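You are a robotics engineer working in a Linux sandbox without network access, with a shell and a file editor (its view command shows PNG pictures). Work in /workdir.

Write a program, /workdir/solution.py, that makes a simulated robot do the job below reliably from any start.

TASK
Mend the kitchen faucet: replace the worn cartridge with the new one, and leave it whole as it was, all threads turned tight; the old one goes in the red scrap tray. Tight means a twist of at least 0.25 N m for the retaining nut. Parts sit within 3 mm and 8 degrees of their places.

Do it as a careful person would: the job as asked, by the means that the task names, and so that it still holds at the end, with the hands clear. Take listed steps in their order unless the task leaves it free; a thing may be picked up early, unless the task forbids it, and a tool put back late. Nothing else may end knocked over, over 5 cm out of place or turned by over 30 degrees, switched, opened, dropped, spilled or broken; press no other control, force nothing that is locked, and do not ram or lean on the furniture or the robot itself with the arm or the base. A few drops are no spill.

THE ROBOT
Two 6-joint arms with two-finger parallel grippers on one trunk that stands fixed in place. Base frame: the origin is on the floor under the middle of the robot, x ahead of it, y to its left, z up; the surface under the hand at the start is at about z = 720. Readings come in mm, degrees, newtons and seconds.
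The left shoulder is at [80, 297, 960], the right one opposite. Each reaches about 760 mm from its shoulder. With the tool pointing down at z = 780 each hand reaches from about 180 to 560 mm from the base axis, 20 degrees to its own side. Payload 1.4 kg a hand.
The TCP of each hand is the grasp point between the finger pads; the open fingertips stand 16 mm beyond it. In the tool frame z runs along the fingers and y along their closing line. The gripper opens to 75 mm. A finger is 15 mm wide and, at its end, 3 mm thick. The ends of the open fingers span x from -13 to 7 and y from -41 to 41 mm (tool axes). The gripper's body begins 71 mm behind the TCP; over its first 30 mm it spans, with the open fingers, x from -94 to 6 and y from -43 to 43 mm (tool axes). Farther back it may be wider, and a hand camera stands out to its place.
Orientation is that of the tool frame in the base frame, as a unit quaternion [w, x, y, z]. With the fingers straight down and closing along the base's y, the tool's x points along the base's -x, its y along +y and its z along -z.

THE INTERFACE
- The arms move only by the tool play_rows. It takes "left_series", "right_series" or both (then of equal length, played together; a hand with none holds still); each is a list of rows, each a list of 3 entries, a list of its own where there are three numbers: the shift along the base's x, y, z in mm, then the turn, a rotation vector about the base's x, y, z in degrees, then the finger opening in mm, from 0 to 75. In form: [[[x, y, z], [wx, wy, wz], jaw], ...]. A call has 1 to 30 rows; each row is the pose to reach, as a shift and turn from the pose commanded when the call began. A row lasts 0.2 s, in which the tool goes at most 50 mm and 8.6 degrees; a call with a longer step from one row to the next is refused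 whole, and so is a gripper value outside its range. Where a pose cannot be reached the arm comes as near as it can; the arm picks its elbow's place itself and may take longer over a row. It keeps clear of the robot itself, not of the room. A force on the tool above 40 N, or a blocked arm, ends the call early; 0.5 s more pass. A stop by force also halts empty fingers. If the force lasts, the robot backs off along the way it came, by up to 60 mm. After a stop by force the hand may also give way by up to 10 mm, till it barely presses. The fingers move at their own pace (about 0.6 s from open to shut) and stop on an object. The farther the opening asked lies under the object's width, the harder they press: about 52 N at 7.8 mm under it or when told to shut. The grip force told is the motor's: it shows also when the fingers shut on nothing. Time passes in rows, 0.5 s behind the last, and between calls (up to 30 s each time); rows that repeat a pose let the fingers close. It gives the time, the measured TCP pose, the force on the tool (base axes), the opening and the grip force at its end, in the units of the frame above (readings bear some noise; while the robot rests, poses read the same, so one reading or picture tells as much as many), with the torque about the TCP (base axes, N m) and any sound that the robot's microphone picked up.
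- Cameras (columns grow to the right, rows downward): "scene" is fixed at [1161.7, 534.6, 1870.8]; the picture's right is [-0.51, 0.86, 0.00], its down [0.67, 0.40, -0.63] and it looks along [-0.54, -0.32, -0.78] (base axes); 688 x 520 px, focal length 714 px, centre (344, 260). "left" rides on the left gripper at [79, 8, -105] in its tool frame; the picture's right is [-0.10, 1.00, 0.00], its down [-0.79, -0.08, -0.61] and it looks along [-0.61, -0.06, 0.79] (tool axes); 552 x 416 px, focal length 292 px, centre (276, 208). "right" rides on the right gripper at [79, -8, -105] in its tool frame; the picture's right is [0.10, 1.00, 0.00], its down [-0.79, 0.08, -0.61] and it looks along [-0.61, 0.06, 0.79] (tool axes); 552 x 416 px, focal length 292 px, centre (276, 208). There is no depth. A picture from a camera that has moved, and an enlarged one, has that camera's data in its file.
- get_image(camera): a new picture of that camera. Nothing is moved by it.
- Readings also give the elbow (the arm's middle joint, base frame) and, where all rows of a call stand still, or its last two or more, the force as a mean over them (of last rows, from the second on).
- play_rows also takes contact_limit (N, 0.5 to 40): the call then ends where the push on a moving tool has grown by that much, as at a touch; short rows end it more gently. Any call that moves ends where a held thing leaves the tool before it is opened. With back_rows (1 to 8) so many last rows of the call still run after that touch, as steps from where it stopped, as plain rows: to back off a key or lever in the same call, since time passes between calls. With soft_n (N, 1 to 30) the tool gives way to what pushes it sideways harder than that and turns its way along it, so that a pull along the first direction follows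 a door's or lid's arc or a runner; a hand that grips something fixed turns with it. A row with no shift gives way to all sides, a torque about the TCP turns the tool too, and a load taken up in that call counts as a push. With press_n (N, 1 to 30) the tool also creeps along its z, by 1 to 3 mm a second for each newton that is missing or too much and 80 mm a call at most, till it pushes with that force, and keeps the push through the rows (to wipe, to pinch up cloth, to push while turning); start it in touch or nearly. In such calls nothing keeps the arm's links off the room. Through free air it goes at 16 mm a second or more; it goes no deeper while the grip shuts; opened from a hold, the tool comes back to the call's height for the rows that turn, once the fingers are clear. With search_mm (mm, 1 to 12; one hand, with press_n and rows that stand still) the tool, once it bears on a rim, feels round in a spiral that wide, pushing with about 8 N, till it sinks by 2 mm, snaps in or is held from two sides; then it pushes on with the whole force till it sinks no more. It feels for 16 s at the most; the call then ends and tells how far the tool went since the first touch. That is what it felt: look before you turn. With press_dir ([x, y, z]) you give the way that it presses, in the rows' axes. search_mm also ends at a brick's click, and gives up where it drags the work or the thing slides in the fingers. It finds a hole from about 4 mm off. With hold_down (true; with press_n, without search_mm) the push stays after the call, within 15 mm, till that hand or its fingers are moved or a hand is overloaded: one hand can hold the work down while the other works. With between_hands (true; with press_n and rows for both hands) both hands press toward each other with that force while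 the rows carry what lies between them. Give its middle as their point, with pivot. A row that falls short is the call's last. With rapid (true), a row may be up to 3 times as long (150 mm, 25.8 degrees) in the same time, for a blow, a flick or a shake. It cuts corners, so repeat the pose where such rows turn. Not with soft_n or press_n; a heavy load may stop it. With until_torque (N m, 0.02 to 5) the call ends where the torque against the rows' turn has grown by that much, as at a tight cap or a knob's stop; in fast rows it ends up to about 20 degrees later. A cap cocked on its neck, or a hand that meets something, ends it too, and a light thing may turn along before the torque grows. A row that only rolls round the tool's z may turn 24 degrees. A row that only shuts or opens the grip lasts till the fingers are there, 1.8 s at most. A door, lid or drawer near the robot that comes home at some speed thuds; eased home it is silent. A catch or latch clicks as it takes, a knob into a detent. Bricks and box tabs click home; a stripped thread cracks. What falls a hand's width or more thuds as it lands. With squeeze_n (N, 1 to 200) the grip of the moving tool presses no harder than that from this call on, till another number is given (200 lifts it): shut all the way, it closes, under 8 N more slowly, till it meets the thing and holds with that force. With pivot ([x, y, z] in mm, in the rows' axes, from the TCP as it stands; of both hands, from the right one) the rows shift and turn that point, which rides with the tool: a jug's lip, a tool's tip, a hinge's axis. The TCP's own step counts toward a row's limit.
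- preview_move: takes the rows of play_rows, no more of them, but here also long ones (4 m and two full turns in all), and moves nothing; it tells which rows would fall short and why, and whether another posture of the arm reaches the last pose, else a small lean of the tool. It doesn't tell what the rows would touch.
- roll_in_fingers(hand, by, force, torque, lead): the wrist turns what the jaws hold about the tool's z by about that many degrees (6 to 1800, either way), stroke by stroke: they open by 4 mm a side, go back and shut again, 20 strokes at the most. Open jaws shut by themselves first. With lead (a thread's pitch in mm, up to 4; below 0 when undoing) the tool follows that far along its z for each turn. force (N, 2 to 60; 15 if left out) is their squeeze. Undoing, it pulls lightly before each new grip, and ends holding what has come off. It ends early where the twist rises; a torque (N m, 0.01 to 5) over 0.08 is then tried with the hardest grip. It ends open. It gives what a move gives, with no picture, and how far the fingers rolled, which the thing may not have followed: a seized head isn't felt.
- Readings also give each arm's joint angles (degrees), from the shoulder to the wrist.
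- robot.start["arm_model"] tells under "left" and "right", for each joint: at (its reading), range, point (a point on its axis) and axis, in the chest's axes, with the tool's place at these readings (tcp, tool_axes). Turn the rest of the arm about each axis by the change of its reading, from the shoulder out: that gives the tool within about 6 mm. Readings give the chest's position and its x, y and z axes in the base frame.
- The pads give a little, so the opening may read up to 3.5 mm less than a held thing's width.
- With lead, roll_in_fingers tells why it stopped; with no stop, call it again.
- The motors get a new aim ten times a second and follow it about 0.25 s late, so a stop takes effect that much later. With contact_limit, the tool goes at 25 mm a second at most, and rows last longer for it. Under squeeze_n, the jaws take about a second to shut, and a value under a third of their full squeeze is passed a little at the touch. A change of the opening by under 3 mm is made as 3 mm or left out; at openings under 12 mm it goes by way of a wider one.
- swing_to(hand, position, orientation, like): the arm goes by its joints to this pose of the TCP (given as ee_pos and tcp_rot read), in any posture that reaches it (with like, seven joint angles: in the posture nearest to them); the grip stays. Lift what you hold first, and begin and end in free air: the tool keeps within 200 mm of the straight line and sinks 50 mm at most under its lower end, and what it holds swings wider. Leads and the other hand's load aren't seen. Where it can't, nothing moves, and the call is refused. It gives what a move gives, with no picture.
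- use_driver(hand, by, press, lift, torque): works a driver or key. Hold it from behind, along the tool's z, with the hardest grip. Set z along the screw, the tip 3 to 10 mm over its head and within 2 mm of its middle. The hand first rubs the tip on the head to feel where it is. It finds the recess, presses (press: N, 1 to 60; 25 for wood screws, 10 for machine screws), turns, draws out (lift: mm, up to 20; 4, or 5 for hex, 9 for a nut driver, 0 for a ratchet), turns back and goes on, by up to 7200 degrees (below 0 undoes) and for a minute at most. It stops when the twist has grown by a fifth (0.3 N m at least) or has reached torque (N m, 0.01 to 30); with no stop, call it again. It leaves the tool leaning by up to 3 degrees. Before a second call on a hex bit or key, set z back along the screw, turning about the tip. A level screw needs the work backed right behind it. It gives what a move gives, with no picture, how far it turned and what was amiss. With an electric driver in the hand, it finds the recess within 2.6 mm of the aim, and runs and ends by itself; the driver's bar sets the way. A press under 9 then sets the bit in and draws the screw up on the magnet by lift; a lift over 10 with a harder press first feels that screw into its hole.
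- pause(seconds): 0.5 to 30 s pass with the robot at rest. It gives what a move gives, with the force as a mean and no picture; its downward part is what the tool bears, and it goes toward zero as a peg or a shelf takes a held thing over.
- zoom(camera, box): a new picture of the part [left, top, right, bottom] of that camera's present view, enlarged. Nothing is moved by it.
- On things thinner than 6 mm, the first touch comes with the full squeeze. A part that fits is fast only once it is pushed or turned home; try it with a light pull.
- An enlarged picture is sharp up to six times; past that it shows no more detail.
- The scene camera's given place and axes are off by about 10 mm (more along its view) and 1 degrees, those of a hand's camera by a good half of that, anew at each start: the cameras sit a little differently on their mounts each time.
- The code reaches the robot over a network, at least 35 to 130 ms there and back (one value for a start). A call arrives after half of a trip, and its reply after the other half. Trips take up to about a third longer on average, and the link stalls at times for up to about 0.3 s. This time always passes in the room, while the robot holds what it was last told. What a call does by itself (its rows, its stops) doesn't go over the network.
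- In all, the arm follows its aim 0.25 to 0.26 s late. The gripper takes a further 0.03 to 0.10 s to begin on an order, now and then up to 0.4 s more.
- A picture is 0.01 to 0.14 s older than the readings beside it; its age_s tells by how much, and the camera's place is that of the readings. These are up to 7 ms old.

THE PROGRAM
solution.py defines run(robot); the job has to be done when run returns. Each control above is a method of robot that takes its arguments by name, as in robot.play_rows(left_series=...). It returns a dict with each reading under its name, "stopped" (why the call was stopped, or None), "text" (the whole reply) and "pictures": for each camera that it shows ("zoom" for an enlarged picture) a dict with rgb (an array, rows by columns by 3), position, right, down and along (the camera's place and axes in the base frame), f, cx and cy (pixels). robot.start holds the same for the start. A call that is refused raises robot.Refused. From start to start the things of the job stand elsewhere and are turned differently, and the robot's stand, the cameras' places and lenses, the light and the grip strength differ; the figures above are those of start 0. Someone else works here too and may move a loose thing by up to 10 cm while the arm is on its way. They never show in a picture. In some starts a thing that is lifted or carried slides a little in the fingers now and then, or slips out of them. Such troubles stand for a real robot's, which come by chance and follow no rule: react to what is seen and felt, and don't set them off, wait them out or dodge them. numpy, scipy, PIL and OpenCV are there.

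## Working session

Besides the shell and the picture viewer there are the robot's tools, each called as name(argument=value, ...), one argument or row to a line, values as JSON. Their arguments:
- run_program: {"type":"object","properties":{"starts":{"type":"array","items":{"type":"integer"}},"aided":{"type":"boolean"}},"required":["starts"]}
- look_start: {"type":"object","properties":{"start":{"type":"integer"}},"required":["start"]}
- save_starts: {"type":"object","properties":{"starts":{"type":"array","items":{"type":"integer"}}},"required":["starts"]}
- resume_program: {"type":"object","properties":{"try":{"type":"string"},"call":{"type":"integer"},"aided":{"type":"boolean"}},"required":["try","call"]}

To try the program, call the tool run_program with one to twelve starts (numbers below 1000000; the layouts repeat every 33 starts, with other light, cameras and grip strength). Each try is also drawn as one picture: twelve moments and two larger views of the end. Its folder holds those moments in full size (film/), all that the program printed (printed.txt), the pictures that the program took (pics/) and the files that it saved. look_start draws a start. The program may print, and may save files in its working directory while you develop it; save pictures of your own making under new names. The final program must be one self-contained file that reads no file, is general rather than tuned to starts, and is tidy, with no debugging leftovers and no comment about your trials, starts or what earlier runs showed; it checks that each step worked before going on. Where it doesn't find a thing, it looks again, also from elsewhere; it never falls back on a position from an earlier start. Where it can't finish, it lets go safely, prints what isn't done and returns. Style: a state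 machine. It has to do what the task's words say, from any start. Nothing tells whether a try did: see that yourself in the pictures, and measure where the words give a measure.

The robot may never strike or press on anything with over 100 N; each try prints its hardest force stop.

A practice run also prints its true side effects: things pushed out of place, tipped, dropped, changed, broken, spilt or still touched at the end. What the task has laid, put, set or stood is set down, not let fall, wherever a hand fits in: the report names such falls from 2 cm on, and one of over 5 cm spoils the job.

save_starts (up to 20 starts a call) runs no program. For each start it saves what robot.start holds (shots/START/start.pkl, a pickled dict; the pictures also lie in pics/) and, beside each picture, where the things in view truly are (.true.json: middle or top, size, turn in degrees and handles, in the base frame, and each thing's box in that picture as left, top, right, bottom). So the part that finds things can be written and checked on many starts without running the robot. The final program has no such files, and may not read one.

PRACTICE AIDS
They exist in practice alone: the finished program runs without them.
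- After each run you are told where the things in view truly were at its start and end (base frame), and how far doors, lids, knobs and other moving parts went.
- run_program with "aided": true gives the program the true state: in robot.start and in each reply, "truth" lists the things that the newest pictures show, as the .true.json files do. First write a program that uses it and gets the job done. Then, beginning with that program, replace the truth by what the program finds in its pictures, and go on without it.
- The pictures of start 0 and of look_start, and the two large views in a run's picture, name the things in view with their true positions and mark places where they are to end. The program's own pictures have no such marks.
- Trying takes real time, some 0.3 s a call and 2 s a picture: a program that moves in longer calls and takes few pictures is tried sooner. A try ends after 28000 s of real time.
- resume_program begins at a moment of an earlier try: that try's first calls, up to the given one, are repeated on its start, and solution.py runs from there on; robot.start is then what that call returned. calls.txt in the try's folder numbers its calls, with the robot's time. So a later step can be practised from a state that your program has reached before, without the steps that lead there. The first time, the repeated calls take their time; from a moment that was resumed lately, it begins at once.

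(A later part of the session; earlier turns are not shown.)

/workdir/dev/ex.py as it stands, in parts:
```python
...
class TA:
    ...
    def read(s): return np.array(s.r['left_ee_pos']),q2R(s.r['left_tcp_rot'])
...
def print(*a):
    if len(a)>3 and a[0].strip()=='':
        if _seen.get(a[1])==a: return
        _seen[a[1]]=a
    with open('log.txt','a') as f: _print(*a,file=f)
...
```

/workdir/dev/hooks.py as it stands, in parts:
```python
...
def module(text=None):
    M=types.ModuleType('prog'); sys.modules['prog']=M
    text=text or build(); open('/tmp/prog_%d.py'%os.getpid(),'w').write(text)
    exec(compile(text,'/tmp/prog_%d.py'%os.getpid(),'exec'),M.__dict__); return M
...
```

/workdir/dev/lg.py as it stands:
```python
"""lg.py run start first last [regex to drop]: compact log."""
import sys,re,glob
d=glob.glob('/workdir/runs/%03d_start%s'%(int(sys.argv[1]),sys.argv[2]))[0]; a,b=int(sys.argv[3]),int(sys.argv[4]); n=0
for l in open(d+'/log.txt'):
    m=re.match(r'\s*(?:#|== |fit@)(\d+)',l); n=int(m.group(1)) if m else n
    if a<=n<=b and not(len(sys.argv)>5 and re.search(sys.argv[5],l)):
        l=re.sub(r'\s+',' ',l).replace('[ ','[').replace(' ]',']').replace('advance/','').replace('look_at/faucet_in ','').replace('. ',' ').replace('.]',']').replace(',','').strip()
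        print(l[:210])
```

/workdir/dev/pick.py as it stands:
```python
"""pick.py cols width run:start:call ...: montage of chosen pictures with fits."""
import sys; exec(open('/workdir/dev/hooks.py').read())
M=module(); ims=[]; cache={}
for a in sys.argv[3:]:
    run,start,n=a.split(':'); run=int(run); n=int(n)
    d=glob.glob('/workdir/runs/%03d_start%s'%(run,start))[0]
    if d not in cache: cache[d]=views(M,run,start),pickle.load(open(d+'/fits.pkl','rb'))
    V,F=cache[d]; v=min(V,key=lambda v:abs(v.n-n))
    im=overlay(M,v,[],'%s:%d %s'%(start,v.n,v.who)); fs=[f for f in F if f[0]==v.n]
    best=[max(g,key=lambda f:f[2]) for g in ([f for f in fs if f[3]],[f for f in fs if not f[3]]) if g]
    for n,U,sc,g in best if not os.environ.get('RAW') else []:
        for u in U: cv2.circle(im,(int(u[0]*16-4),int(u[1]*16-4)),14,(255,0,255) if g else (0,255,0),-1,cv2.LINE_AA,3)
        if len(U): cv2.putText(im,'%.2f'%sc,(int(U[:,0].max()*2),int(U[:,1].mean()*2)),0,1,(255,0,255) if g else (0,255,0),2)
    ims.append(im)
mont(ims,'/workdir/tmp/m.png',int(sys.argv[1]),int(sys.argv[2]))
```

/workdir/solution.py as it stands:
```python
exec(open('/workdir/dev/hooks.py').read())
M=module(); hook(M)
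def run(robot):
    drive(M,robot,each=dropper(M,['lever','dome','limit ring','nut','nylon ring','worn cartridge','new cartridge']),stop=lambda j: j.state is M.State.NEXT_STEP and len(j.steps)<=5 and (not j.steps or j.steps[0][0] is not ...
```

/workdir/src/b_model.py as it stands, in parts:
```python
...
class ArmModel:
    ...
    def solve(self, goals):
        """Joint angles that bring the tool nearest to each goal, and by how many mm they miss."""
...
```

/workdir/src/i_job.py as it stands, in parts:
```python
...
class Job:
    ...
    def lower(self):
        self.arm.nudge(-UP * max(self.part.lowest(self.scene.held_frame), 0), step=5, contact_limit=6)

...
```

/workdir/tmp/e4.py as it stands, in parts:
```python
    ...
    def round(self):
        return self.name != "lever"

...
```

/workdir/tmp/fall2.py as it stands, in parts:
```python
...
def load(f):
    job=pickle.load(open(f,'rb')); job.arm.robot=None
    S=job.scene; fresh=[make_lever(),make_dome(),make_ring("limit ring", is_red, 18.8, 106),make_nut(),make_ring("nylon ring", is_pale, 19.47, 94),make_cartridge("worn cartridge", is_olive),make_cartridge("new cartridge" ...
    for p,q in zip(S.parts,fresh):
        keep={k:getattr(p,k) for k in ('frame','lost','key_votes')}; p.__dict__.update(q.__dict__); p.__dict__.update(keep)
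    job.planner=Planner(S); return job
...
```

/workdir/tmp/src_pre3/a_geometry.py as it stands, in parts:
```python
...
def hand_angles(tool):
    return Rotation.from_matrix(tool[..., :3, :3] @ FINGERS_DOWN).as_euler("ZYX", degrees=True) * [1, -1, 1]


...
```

```bash
cd /workdir; grep -h "DROP" runs/032_start*/log.txt | tr '\n' ';'; echo; python dev/lg.py 32 0 67 112 'identify|group' | cut -c1-150 | head -60; python dev/pick.py 4 490 32:0:70 32:0:73 32:0:79 32:0:88 32:0:100 32:0:130 32:0:234 32:0:237 32:0:250 32:0:298 32:0:301 32:0:305
```

```text
!! DROP lever [-155.   26.   91.];!! DROP dome [ 74.  85. 100.];!! DROP limit ring [ 67.  69. 117.];!! DROP nut [ 55.  79. 108.];!! DROP nylon ring [-110.  124.  101.];!! DROP worn cartridge [ -90. -123.  143.];!! DROP new cartridge [102. -22. 135.];!! DROP lever [-72.  22.  79.];!! DROP dome [ 58.  64. 131.];!! DROP limit ring [  66. -127.   93.];!! DROP nut [104.  88.  78.];!! DROP nylon ring [126.  12. 120.];!! DROP worn cartridge [-137. -160.   85.];!! DROP new cartridge [  -4. -113.  136.];!! DROP lever [  18. -158.  115.];!! DROP dome [-74.  98. 124.];!! DROP limit ring [-68.  54. 119.];!! DROP nut [-47.  45.  79.];!! DROP nylon ring [-21.  56. 111.];!! DROP worn cartridge [-136. -138.   84.];!! DROP lever [-123.   33.  104.];!! DROP dome [-93. 100. 130.];!! DROP limit ring [-54.  50. 144.];!! DROP nut [-58.  47. 139.];!! DROP nylon ring [-56.  82.  97.];!! DROP worn cartridge [-111. -150.   90.];!! DROP new cartridge [ -12. -128.  144.];
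#67 138s grip/rest p [65.8 78.7 131.3] [14.4 27.2 7] e [-0.2 1 -0.4] F [0.5 -0.7 0.1] Mz 0.03 gap 74.9 heard: thud thud
!! DROP dome [74 85 100]
== 67 RECOVER dome [cpu 37]
#68 139s grip/rest p [65.8 78.7 131.3] [14.4 27.2 7] e [-0.2 1 -0.4] F [0.7 0.6 0.8] Mz -0.03 gap 74.9 heard: thud
#69 141s recover/back_off p [55.1 66.6 180.4] [14.1 27.1 7.2] e [1.3 -1.2 -4.3] F [0.6 -0.3 -1.5] Mz -0.02 gap 74.9
== 69 CHECK dome [cpu 37]
#70 143s find/overlook p [13.7 108 193] [-10.4 10.6 0.2] e [2.6 0.1 0.1] F [0.4 -0.1 -0.2] Mz -0.01 gap 74.9
#72 146s spotted/overlook p [38.6 -68.8 204.6] [-29.8 29.8 0.2] e [-0.2 0.5 -0.2] F [-0.6 1.1 -0.8] Mz 0.0 gap 74.9
#75 152s on_the_faucet/overlook p [-55.9 36.3 269.4] [-23.2 10.2 -0.2] e [0.9 -0 -3.6] F [-0.8 0.0 -0.3] Mz 0.0 gap 74.9
fit@77 on_the_faucet/see [0.44 -0.26 73.71] [126.6 1.2 -0.3] score 0.34 n 211
#78 156s find/overlook p [47.2 139.4 192.9] [-6.6 10.1 -0] e [2 1.2 -0.2] F [-1.2 0.4 -0.4] Mz -0.05 gap 74.9
#80 159s spotted/overlook p [80.9 -33.5 208.2] [-23.9 30.1 -0.1] e [-0.8 -0.6 3.4] F [-2.2 1.1 -0.6] Mz 0.03 gap 74.9
#83 166s find/overlook p [-128.1 135 199.9] [-10.4 -0.2 -0.1] e [1.3 -1.6 -1.7] F [0.2 0.2 -0.8] Mz -0.03 gap 74.9
#85 169s spotted/overlook p [-93.5 -82.8 209.5] [-40.4 10.1 -0.2] e [-0.5 1.3 1.5] F [-2.0 1.0 -0.5] Mz 0.0 gap 74.9
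fit@88 spotted/see [3.9 -160.93 37.47] [-179.3 -74.9 -161.1] score 0.65 n 188
fit@88 spotted/see [4.92 -160.86 33.59] [-179.4 -74.9 -161] score 0.64 n 188
fit@88 spotted/see [2.21 -159.1 41.28] [-179.4 -74.9 -161] score 0.67 n 188
== 88 TAKE dome [cpu 51]
!! TROUBLE Trouble('the hand cannot get at the dome')
== 88 RECOVER dome [cpu 51]
#89 175s grip/rest p [-93.3 -83 209.5] [-40.4 10.1 -0.2] e [-0.1 0.6 0.9] F [-1.7 0.6 -0.7] Mz 0.0 gap 74.9
== 89 CHECK dome [cpu 51]
fit@90 find/see [14.02 -163.3 39.21] [-177.3 -74.2 -161.8] score 0.67 n 188
fit@90 find/see [14.74 -164.3 35.33] [-177.5 -74.3 -161.6] score 0.67 n 188
fit@90 find/see [1.87 -158.05 41.25] [-179.5 -74.9 -161] score 0.66 n 188
== 90 TAKE dome [cpu 52]
!! TROUBLE Trouble('the hand cannot get at the dome')
== 90 RECOVER dome [cpu 53]
#91 178s grip/rest p [-93.3 -83 209.5] [-40.4 10.1 -0.2] e [-0.1 0.6 0.9] F [-0.7 1.0 -0.5] Mz 0.0 gap 74.9
== 91 CHECK dome [cpu 53]
fit@92 find/see [17.74 -174.08 40.96] [-177.3 -74.2 -161.8] score 0.68 n 187
fit@92 find/see [19.91 -176.62 36.99] [-177.2 -74.2 -161.8] score 0.67 n 187
fit@92 find/see [15.68 -173.61 44.68] [-177.5 -74.3 -161.7] score 0.67 n 188
== 92 TAKE dome [cpu 53]
!! TROUBLE Trouble('the hand cannot get at the dome')
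== 92 RECOVER dome [cpu 54]
#93 181s grip/rest p [-93.2 -83 209.5] [-40.4 10.1 -0.2] e [0 0.6 0.9] F [-0.7 1.1 0.1] Mz -0.03 gap 74.9
== 93 CHECK dome [cpu 54]
fit@94 find/see [18.05 -175.3 41.11] [-177.3 -74.2 -161.8] score 0.68 n 188
fit@94 find/see [19.3 -175.58 37.2] [-177.4 -74.3 -161.7] score 0.67 n 187
fit@94 find/see [21.25 -189.75 47.14] [-177.4 -74.3 -161.8] score 0.70 n 188
== 94 TAKE dome [cpu 55]
!! TROUBLE Trouble('the hand cannot get at the dome')
== 94 RECOVER dome [cpu 55]
#95 183s grip/rest p [-93.2 -83 209.5] [-40.4 10.1 -0.2] e [0 0.6 0.9] F [-1.3 0.7 -0.3] Mz 0.01 gap 74.9
== 95 CHECK dome [cpu 55]
fit@96 find/see [21.98 -188.8 43.49] [-177.4 -74.3 -161.8] score 0.67 n 188
fit@96 find/see [19.17 -175.21 37.29] [-177.4 -74.3 -161.7] score 0.67 n 187
fit@96 find/see [21 -189.29 47.56] [-177.5 -74.3 -161.7] score 0.70 n 188
== 96 TAKE dome [cpu 56]
!! TROUBLE Trouble('the hand cannot get at the dome')
== 96 RECOVER dome [cpu 56]
#97 186s grip/rest p [-93.2 -83 209.4] [-40.4 10.1 -0.2] e [0 0.6 0.8] F [-0.9 1.0 -0.6] Mz 0.02 gap 74.9
== 97 CHECK dome [cpu 56]
fit@98 find/see [23.29 -191.09 44.65] [-177.3 -74.3 -161.8] score 0.70 n 188
fit@98 find/see [25.58 -193.82 40.46] [-177.3 -74.3 -161.8] score 0.63 n 188
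fit@98 find/see [22.15 -190.4 47.65] [-177.4 -74.3 -161.8] score 0.68 n 187
== 98 TAKE dome [cpu 57]
#99 192s take p [-2.3 -175.2 104.2] [16.8 4.8 -25.4] e [2.7 -1.9 5] F [0.8 1.5 2.3] Mz -0.01 gap 65.9
fit@100 take/see [8.05 -189.3 44.11] [-171.2 -72.7 -163.7] score 0.63 n 187
```

View /workdir/tmp/m.png

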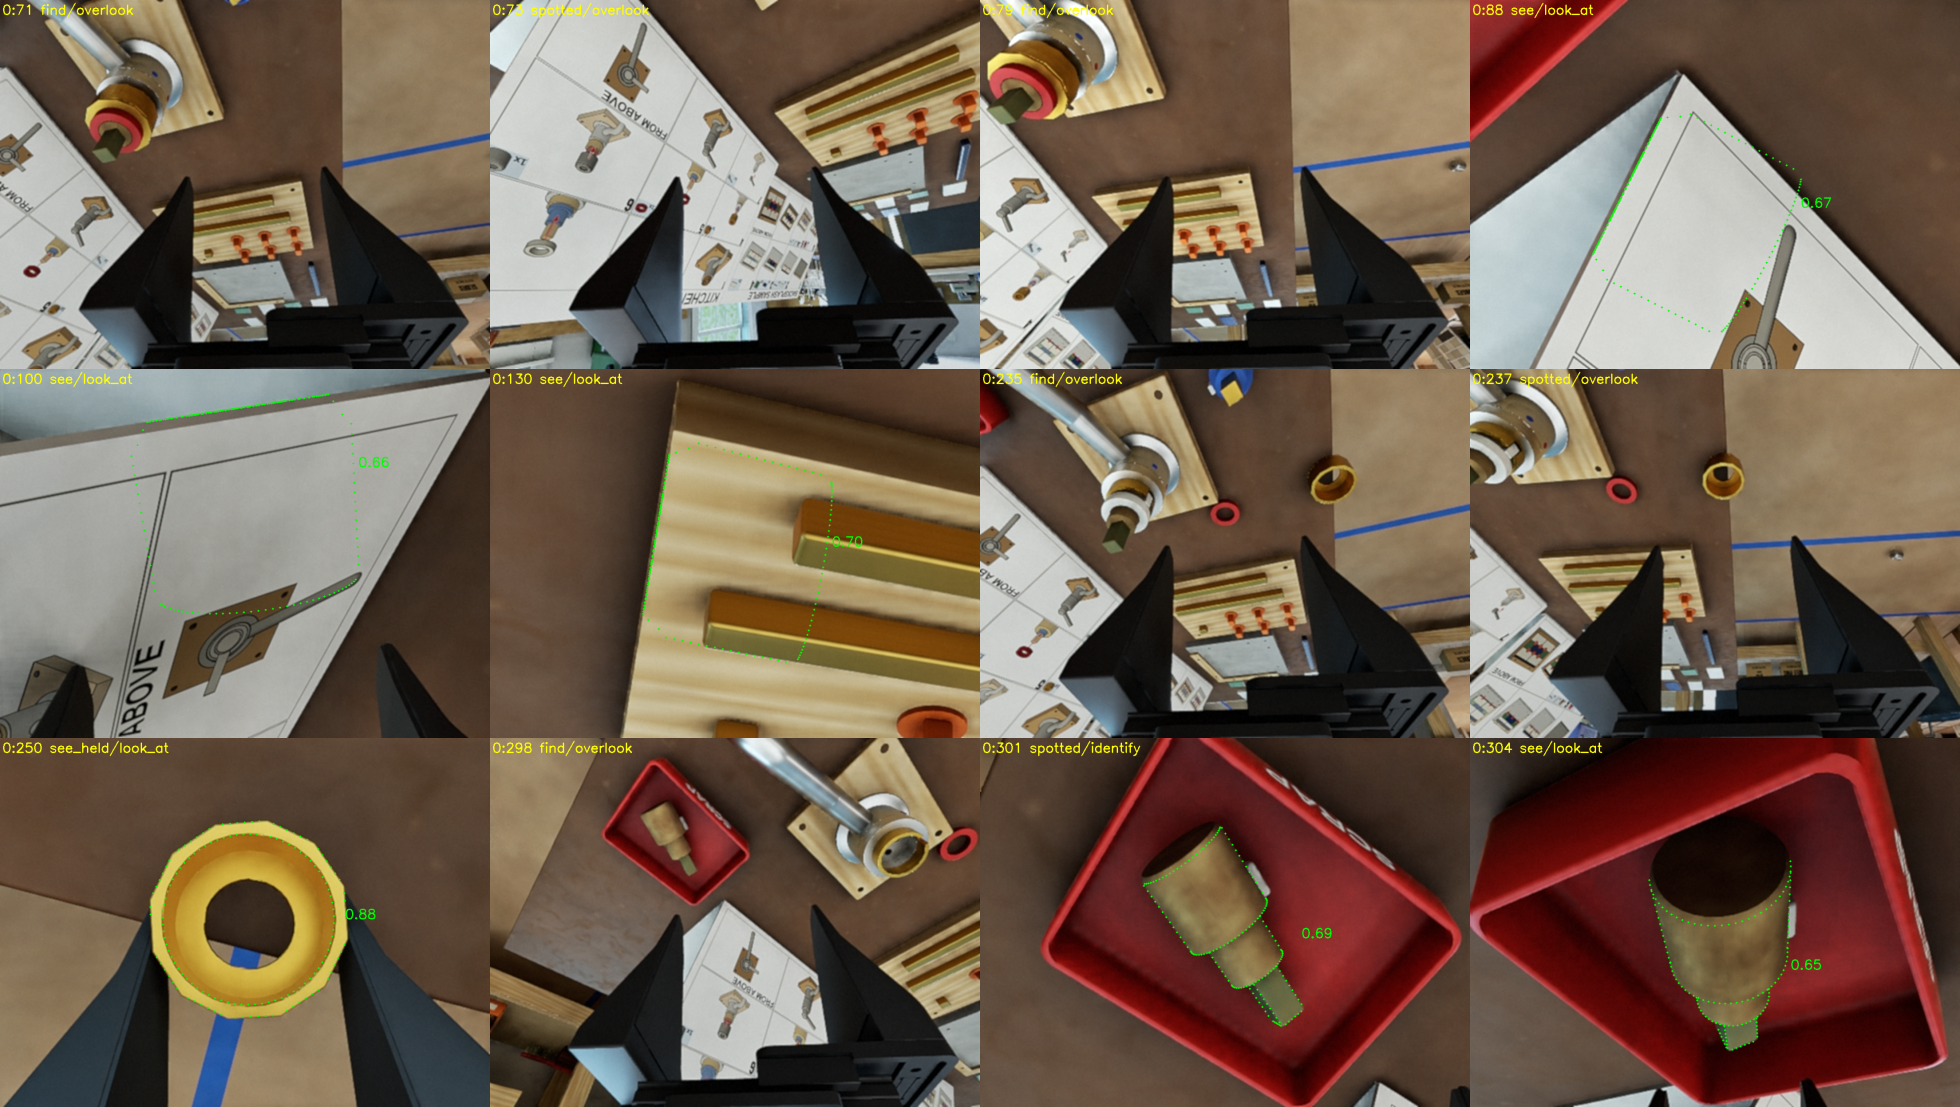

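```bash
cd /workdir; python dev/lg.py 32 0 240 251 'identify|group' | cut -c1-150 | head -24; echo; python dev/lg.py 32 0 302 400 'identify|group|settle|turn|rest' | cut -c1-130 | awk '!(/fit@/ && $1==p){print} {p=$1}' | head -70; echo;  python dev/lg.py 32 7 575 592 'identify|group|turn' | cut -c1-150 | awk '!(/fit@/ && $1==p){print} {p=$1}'
```

```text
#240 478s take p [74.3 222.6 73.9] [108.8 -39.8 0.3] e [-0.5 0.2 1.9] F [0.6 -0.5 1.4] Mz -0.01 gap 69.0
fit@241 take/see [81.31 196.16 24.71] [18.7 0.2 179.9] score 0.91 n 187
fit@241 take/see [81.12 195.9 23.34] [18.5 -0.3 -179.7] score 0.91 n 205
fit@241 take/see [80.85 196.69 27.64] [18.8 0.5 -178.9] score 0.75 n 205
#242 483s take p [79.1 207.2 23.5] [108.9 -39.7 0.3] e [0.9 1.8 0.7] F [-2.1 -1.0 2.0] Mz -0.01 gap 69.0
fit@243 take/see [80.94 194.5 24.14] [18.4 0.2 179.9] score 0.90 n 151
fit@243 take/see [80.95 194.48 23.83] [18.4 0.2 179.8] score 0.88 n 151
fit@243 take/see [80.78 194.85 26.56] [22.5 0.2 179.9] score 0.89 n 151
#244 486s take/settle p [78.1 203.3 19.6] [108.9 -39.7 0.3] e [-0.4 1.4 -0.3] F [0.1 0.1 -0.7] Mz -0.02 gap 69.0
#245 487s take/settle p [79.4 203.4 19.8] [108.7 -40 0.8] e [0.9 1.5 -0.1] F [-0.2 1.4 1.2] Mz -0.01 gap 69.0
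#246 488s take/settle p [77.3 201.2 17.7] [108.8 -40 1.1] e [-1.2 -0.7 -2.2] F [0.4 -0.2 -1.0] Mz 0.01 gap 69.0
#247 489s take/settle p [77.9 201.2 19.2] [109 -40 1] e [-0.6 -0.7 -0.7] F [1.1 0.3 -1.4] Mz -0.01 gap 69.0
#248 490s grip/rest p [78.7 202 19.9] [109 -39.7 0.7] e [0.2 0 -0] F [-0.9 -0.2 -0.6] Mz 0.04 gap 48.3
== 248 LIFT nut [cpu 111]
#249 492s lift p [77.4 200.6 48.2] [109 -39.9 1] e [-1.1 -1.3 -1.9] F [-1.8 -0.1 -1.4] Mz 0.01 gap 48.3
fit@250 lift/see_held [79.49 193.73 54.04] [18.5 0.2 -179.7] score 0.88 n 143
== 250 PUT_ASIDE nut [cpu 112]
!! TROUBLE Trouble('a place is out of reach')
== 250 RECOVER nut [cpu 129]
== 250 LIFT nut [cpu 129]
fit@251 lift/see_held [80.27 193.97 54.94] [18.4 0.1 -179.2] score 0.87 n 143
== 251 PUT_ASIDE nut [cpu 129]
!! TROUBLE Trouble('a place is out of reach')
== 251 RECOVER nut [cpu 147]

fit@302 spotted/see [-187.96 -141.33 25.47] [-114.2 65.5 -89.3] score 0.71 n 167
== 302 TAKE worn cartridge [cpu 322]
#303 773s take p [-164 -146.1 87.6] [-22.4 29.8 -5.2] e [-1.1 1.5 -0.6] F [-0.1 -0.1 1.0] Mz 0.03 gap 34.3
fit@304 take/see [-188.43 -139.66 24.93] [-113.9 65.4 -89.2] score 0.64 n 150
#305 778s take p [-154.4 -154.7 37.3] [-22.2 29.7 -5] e [-2.6 0.7 -0.5] F [-1.2 0.4 -0.6] Mz 0.01 gap 34.3
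fit@306 take/see [-188.97 -139.51 25.11] [-113.8 65.4 -89.1] score 0.54 n 119
== 309 LIFT worn cartridge [cpu 333]
#310 785s lift p [-150.2 -155.3 60.5] [-22.1 30 -5.2] e [0.8 0.7 -0.3] F [0.8 -0.9 -1.5] Mz 0.0 gap 22.8
fit@311 lift/see_held [-188.28 -138.95 50.02] [-117 65.2 -91.9] score 0.53 n 99
== 311 PUT_ASIDE worn cartridge [cpu 334]
#312 820s put_aside p [37.1 122.6 77.7] [-60.4 22.9 0.1] e [0.5 -0.8 2.4] F [0.5 0.6 0.3] Mz 0.03 gap 22.8
fit@314 set_down/see_held [15.52 159.35 71.86] [-170.6 68.4 -111.6] score 0.54 n 105
#315 824s put_aside/set_down p [37.4 121.9 43] [-60.6 22.7 0] e [0.5 -1 0.3] F [-0.3 -0.6 -0.4] Mz 0.05 gap 22.8
#316 827s set_down/press p [37.3 122.1 31.6] [-60.9 22.9 -0.2] e [0.5 -0.8 -11.2] F [0.0 0.1 -0.4] Mz 0.02 gap 22.7
== 316 RELEASE worn cartridge [cpu 396]
#317 827s release/let_go p [37.1 122.5 31.9] [-60.9 22.7 -0.2] e [0.3 -0.4 0.3] F [-0.3 0.5 -1.6] Mz 0.04 gap 22.8
#319 831s release/back_off p [32.2 133.3 85.7] [-60.5 22.5 -0.3] e [1.4 -0.4 -0.5] F [0.2 -0.7 -0.5] Mz -0.04 gap 43.8
== 319 CHECK worn cartridge [cpu 396]
#320 834s find/overlook p [-13.7 170 203.7] [-2.8 0.4 -0.1] e [1.1 -1.7 2.1] F [-0.3 0.3 0.1] Mz 0.02 gap 43.8
#322 836s spotted/overlook p [-17.2 156.7 207.6] [-4.6 9.7 0] e [-2.7 0.1 -0.5] F [1.3 0.0 0.7] Mz 0.01 gap 43.8
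#325 843s spotted/overlook p [-93.3 49.5 218.5] [-23.4 0.2 -0.1] e [2.2 -1.2 1.9] F [-0.3 -0.2 -1.1] Mz -0.01 gap 43.8
#328 857s spotted/overlook p [121.8 233 190] [18.2 20.4 -0.2] e [1.6 1.8 4.1] F [-2.0 -0.8 -0.1] Mz 0.01 gap 43.8
#331 865s on_the_faucet/overlook p [-53.1 35.9 272] [-23 9.9 0.1] e [3.6 -0.4 -1] F [-0.5 -0.7 -0.8] Mz 0.01 gap 43.8
fit@333 on_the_faucet/see [-2.79 1.53 58.29] [89.2 -0.5 0.2] score 0.28 n 238
#334 868s find/overlook p [42.8 138.8 191] [-6.4 10.1 0.1] e [-2.3 0.6 -2] F [-1.3 1.2 -0.7] Mz 0.0 gap 43.8
#336 871s spotted/overlook p [24.5 50.4 190.8] [-17.5 19.5 0.1] e [-0.1 -1 -2.8] F [0.5 0.6 -0.5] Mz 0.01 gap 43.8
#339 878s spotted/overlook p [116.2 157 195.5] [-3.9 20.5 0.2] e [0.4 2.6 2] F [-2.9 0.0 0.1] Mz -0.01 gap 43.8
#342 887s find/overlook p [-130.8 138.2 199.9] [-10.4 -0.2 -0.2] e [-1.4 1.6 -1.7] F [1.3 0.2 -0.4] Mz -0.04 gap 43.8
#344 889s spotted/overlook p [43.2 116.2 208.5] [-8.6 10 -0.2] e [2.5 -3.3 0.4] F [0.1 -0.1 0.1] Mz -0.04 gap 43.8
#347 897s spotted/overlook p [-170 91.7 216.7] [-20.8 0 -0] e [-1.7 -2.3 0.1] F [1.2 -0.3 0.3] Mz 0.0 gap 43.8
#350 905s spotted/overlook p [-43.8 -60.8 209.3] [-33.5 10.5 0.1] e [-0.6 -0.8 1.3] F [-1.8 2.1 -0.3] Mz 0.02 gap 43.8
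#353 912s find/overlook p [11.2 -51.3 216.6] [-29.7 19.5 0.1] e [-1 1.5 0.5] F [-1.5 1.3 -0.7] Mz 0.03 gap 43.8
#355 915s spotted/overlook p [47.3 134.3 195] [-6.9 19.7 0.3] e [1.8 -2.2 1.4] F [1.2 -0.8 0.3] Mz 0.01 gap 43.8
#358 922s spotted/overlook p [37.7 -36.1 196] [-26.7 20.4 -0.1] e [1.7 1.2 2.5] F [-1.9 1.7 -0.8] Mz 0.0 gap 43.8
#361 930s spotted/overlook p [84.1 87.2 191.4] [-11.8 20.3 -0.1] e [0.8 0.5 -2.1] F [-2.4 0.1 -0.9] Mz -0.01 gap 43.8
#364 938s find/overlook p [-123.9 -108.4 199.8] [-46.4 0.2 -0.3] e [0.3 1 -1.8] F [-0.9 2.0 0.3] Mz 0.02 gap 43.8
#366 940s spotted/overlook p [8 -25.6 191.5] [-27.2 19.5 0.3] e [-2.2 1.8 -2.2] F [1.8 -0.7 0.2] Mz -0.01 gap 43.8
#369 948s spotted/overlook p [-117.4 -37 218.1] [-37.1 -0 -0.2] e [-0.9 -2 1.5] F [-1.6 0.9 -0.3] Mz 0.01 gap 43.8
#372 959s spotted/overlook p [-243.3 -88.7 216.8] [-59.3 -0.1 0.1] e [1 0.7 0.1] F [0.5 -1.9 0.4] Mz 0.0 gap 43.8
#375 967s find/overlook p [12.1 192.5 205.6] [-62.3 0.2 0.6] e [0.5 -0.1 4.1] F [-1.8 0.2 0.3] Mz 0.02 gap 43.8
#377 970s spotted/overlook p [-47.4 69.6 203.7] [-75.1 -0.2 -0.6] e [0.1 -0.4 -1.9] F [1.7 -0.5 0.7] Mz -0.01 gap 43.8
#380 981s on_the_faucet/overlook p [-89.8 59.3 260.7] [-82.8 9.7 0] e [-1.5 1 -0.8] F [1.8 -0.6 1.0] Mz -0.01 gap 43.8
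fit@382 on_the_faucet/see [-1.47 2.78 58.08] [90.3 0.2 -0.4] score 0.21 n 243
#383 984s find/overlook p [22.9 119.9 191.4] [-66.5 0.4 0] e [1.2 -0.4 0.9] F [-1.7 0.6 0.3] Mz -0.01 gap 43.8
#385 987s spotted/overlook p [-124.1 155.7 217] [-70.2 -0.2 -0.2] e [0.9 -0.2 0.4] F [1.0 -0.4 -0.2] Mz -0.01 gap 43.8
#388 994s spotted/overlook p [-214.8 -100.2 216.2] [-119.5 0.3 0.2] e [-0.1 -0.4 -0.4] F [-1.0 0.7 0.1] Mz 0.03 gap 43.8
#391 1002s find/overlook p [-99.3 155.7 200.6] [-70.4 -0.2 0.1] e [1.1 2 -1] F [-1.5 0.8 -0.4] Mz 0.0 gap 43.8
#393 1004s spotted/overlook p [-68.3 124.7 205.2] [-67.6 0 0.3] e [0.1 0.1 -0.3] F [-0.5 0.1 -0.2] Mz -0.04 gap 43.8
fit@396 spotted/see [19.48 167.61 19.99] [144 89.5 -154.4] score 0.55 n 175
== 396 TAKE worn cartridge [cpu 501]
#397 1014s take p [36.1 105 85.8] [-57.9 -19.2 11.7] e [-1.7 -2.3 3.1] F [0.0 0.3 -0.2] Mz -0.04 gap 43.8
fit@398 take/see [20.65 167.1 18.91] [28.8 48.7 90.5] score 0.70 n 153
#399 1019s take p [40.7 118.4 32.6] [-57.5 -19.5 11.6] e [-2.4 -1.9 1.6] F [-1.5 0.0 0.3] Mz 0.02 gap 43.8
fit@400 take/see [20.49 169.14 18.38] [28.8 45.6 90.2] score 0.59 n 156

#575 940s take/settle p [-192.5 -155.4 31] [51.6 -14.4 16.5] e [-2.8 -0.3 -2.3] F [0.4 0.2 8.7] Mz 0.02 gap 34.6
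#576 940s take/settle p [-192.1 -155.4 31] [51.8 -14.5 16.8] e [-2.4 -0.2 -2.3] F [-1.3 1.3 7.4] Mz 0.01 gap 34.6
#577 941s take/settle p [-191.3 -154.6 31.3] [51.8 -14.6 16.4] e [-1.6 0.6 -2] F [0.8 -0.3 6.3] Mz -0.01 gap 34.6
#578 942s take/settle p [-191.1 -154.6 31.6] [51.8 -14.6 16.4] e [-1.4 0.6 -1.7] F [1.0 0.3 5.0] Mz 0.01 gap 34.6
#579 944s grip/rest p [-191 -154.4 31.5] [51.8 -14.6 16.4] e [-1.3 0.8 -1.8] F [0.5 -0.7 6.5] Mz -0.03 gap 33.8
#580 945s grip/rest p [-187 -155.5 28.6] [51 -13.7 15] e [2.7 -0.3 -4.7] F [0.6 0.8 3.4] Mz 0.03 gap 37.4
#581 946s take/settle p [-185.6 -155.1 29.5] [51.1 -13.5 14.7] e [4.1 0.1 -5.3] F [2.1 -0.9 1.6] Mz -0.01 gap 37.2
#582 947s take/settle p [-184.5 -155.9 30.4] [51.2 -13.5 14.4] e [5.2 -0.7 -4.4] F [-0.8 1.1 -1.1] Mz -0.01 gap 37.2
#583 948s take/settle p [-185.9 -155.4 34.2] [51.3 -13.7 15.4] e [3.8 -0.2 -0.6] F [0.4 -1.0 -1.1] Mz -0.02 gap 37.2
#584 949s take/settle p [-189.6 -154.2 33.3] [51.7 -14 16.1] e [0.1 1 -1.5] F [1.3 0.0 -1.2] Mz 0.01 gap 37.2
#585 950s grip/rest p [-188.4 -155.1 34.7] [51.6 -14 15.9] e [1.3 0.1 -0.1] F [-1.3 -0.1 -0.1] Mz 0.0 gap 36.9
#586 952s grip/rest p [-188.6 -155.3 34.6] [51.6 -14 15.9] e [1.1 -0.1 -0.2] F [-0.5 0.7 0.1] Mz 0.04 gap 37.2
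!! TROUBLE Trouble('the fingers have not got the worn cartridge')
== 586 RECOVER worn cartridge [cpu 200]
#587 953s grip/rest p [-189.1 -154.8 34.9] [51.7 -14.1 16.2] e [0.6 0.4 0.1] F [-1.4 0.6 -0.2] Mz 0.02 gap 44.2
#588 955s recover/back_off p [-173.6 -158.5 84.8] [51.9 -14.2 16.2] e [-0.4 0.4 -3] F [-0.7 -0.4 -0.3] Mz -0.01 gap 44.2
== 588 CHECK worn cartridge [cpu 200]
fit@589 find/see [-169.57 -118.37 23.06] [-40.3 85.5 89.5] score 0.67 n 236
== 589 TAKE worn cartridge [cpu 202]
!! TROUBLE Trouble('a place is out of reach')
== 589 RECOVER worn cartridge [cpu 204]
#590 960s grip/rest p [-173.3 -158.6 85.1] [51.9 -14.2 16.2] e [-0.1 0.3 -2.7] F [0.5 -0.5 -0.6] Mz 0.01 gap 44.2
== 590 CHECK worn cartridge [cpu 204]
fit@591 find/see [-169.63 -118.49 23.07] [-39.3 69.8 90.7] score 0.74 n 244
== 591 TAKE worn cartridge [cpu 206]
#592 966s take p [-191.9 -177.8 83.6] [43.5 18.3 20.2] e [-0.1 -0.3 0.8] F [0.2 0.3 1.4] Mz 0.03 gap 34.3
```

```bash
cd /workdir; cat > tmp/t1.py <<'X'
exec(open('/workdir/dev/hooks.py').read())
M=module(); globals().update({k:v for k,v in M.__dict__.items() if not k.startswith('__')})
def follow(s,goals,**o):
    j,m=s.model.solve(goals)
    for g,a,b in list(zip(goals,j,m))[::3]: print('  ',g[:3,3].round(),hand_angles(g).round(),a.round(),round(b))
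    raise SystemExit
Arm.follow=follow
for f,st in (('032_start0/job_0250_*','PUT_ASIDE'),('032_start7/job_0589_*','TAKE')):
    for g in sorted(glob.glob('/workdir/runs/'+f)):
        job=pickle.load(open(g,'rb'))
        if job.state.name==st:
            print(f,job.arm.model.shoulder)
            try: getattr(job,st.lower())()
            except SystemExit: pass
            break
X
python tmp/t1.py; python dev/pick.py 4 490 32:0:321 32:0:324 32:0:395 32:7:572 32:1:52 32:1:55 32:8:52 32:8:55; python dev/lg.py 32 0 324 324 | cut -c1-100;  python dev/lg.py 32 8 55 55 | cut -c1-100 | sort -k10 | tail -3
```

```text
032_start0/job_0250_* [-415.85  177.74  203.81]
   [ 79. 202.  85.] [109. -40.   1.] [-19.  62.  67.  51.  49.  87.] 0
   [ 79. 202. 188.] [109. -40.   1.] [-19.  53.  60.  67.  49.  87.] 0
   [ 75. 195. 188.] [ 89. -30.   1.] [-16.  63.  37.  86.  60.  72.] 12
   [ 72. 187. 188.] [ 70. -20.   0.] [-11.  61.  35.  86.  71.  58.] 30
   [ 69. 180. 188.] [ 50. -10.   0.] [-6. 68. 21. 86. 81. 43.] 46
   [ 66. 173. 188.] [31. -0.  0.] [-2. 66. 21. 86. 89. 27.] 25
   [ 63. 165. 188.] [12. 10.  0.] [ 1. 53. 43. 73. 91. 11.] 0
   [ 60. 158. 188.] [-8. 19. -0.] [ 2. 39. 69. 52. 87. -7.] 0
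   [ 56. 151. 188.] [-27.  29.  -0.] [  1.  30.  84.  37.  76. -25.] 0
   [ 53. 143. 188.] [-47.  39.  -0.] [ -2.  28.  91.  32.  60. -44.] 0
   [ 51. 139. 161.] [-60.  46.  -0.] [ -5.  32.  92.  31.  48. -58.] 0
   [ 51. 139.  79.] [-60.  46.  -0.] [ -5.  41.  99.  16.  48. -58.] 0
032_start7/job_0589_* [-469.64  128.15  205.34]
   [-173. -159.  117.] [ 52. -14.  16.] [33. 55. 63. 79. 76. 82.] 0
   [-177. -163.  175.] [50. -7. 17.] [36. 48. 61. 86. 83. 86.] 12
   [-189. -175.  175.] [43. 14. 20.] [ 46.  46.  62.  86. 101.  95.] 26
   [-196. -183.  144.] [39. 28. 23.] [ 52.  51.  62.  86. 114. 102.] 26
   [-196. -183.   81.] [39. 28. 23.] [ 52.  62.  55.  86. 114. 104.] 9
fit@324 spotted/identify [29.02 158.03 -2.12] [48.1 0 0.1] score 0.14 n 277
fit@324 spotted/identify [30.48 157.96 -1.86] [48.5 0.2 0] score 0.13 n 277
fit@324 spotted/identify [38.17 155.1 -1.78] [50.5 -13.8 -15.9] score 0.21 n 226
fit@324 spotted/identify [21.4 168.57 20.06] [118.2 89.8 179.5] score 0.53 n 170
fit@324 spotted/identify [21.85 168.54 19.52] [110 89.7 171.5] score 0.54 n 170
fit@324 spotted/identify [22.38 168.44 18.7] [28.9 79.5 90.6] score 0.58 n 170bash:  8196 Killed                     python dev/pick.py 4 490 32:0:321 32:0:324 32:0:395 32:7:572 32:1:52 32:1:55 32:8:52 32:8:55
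```

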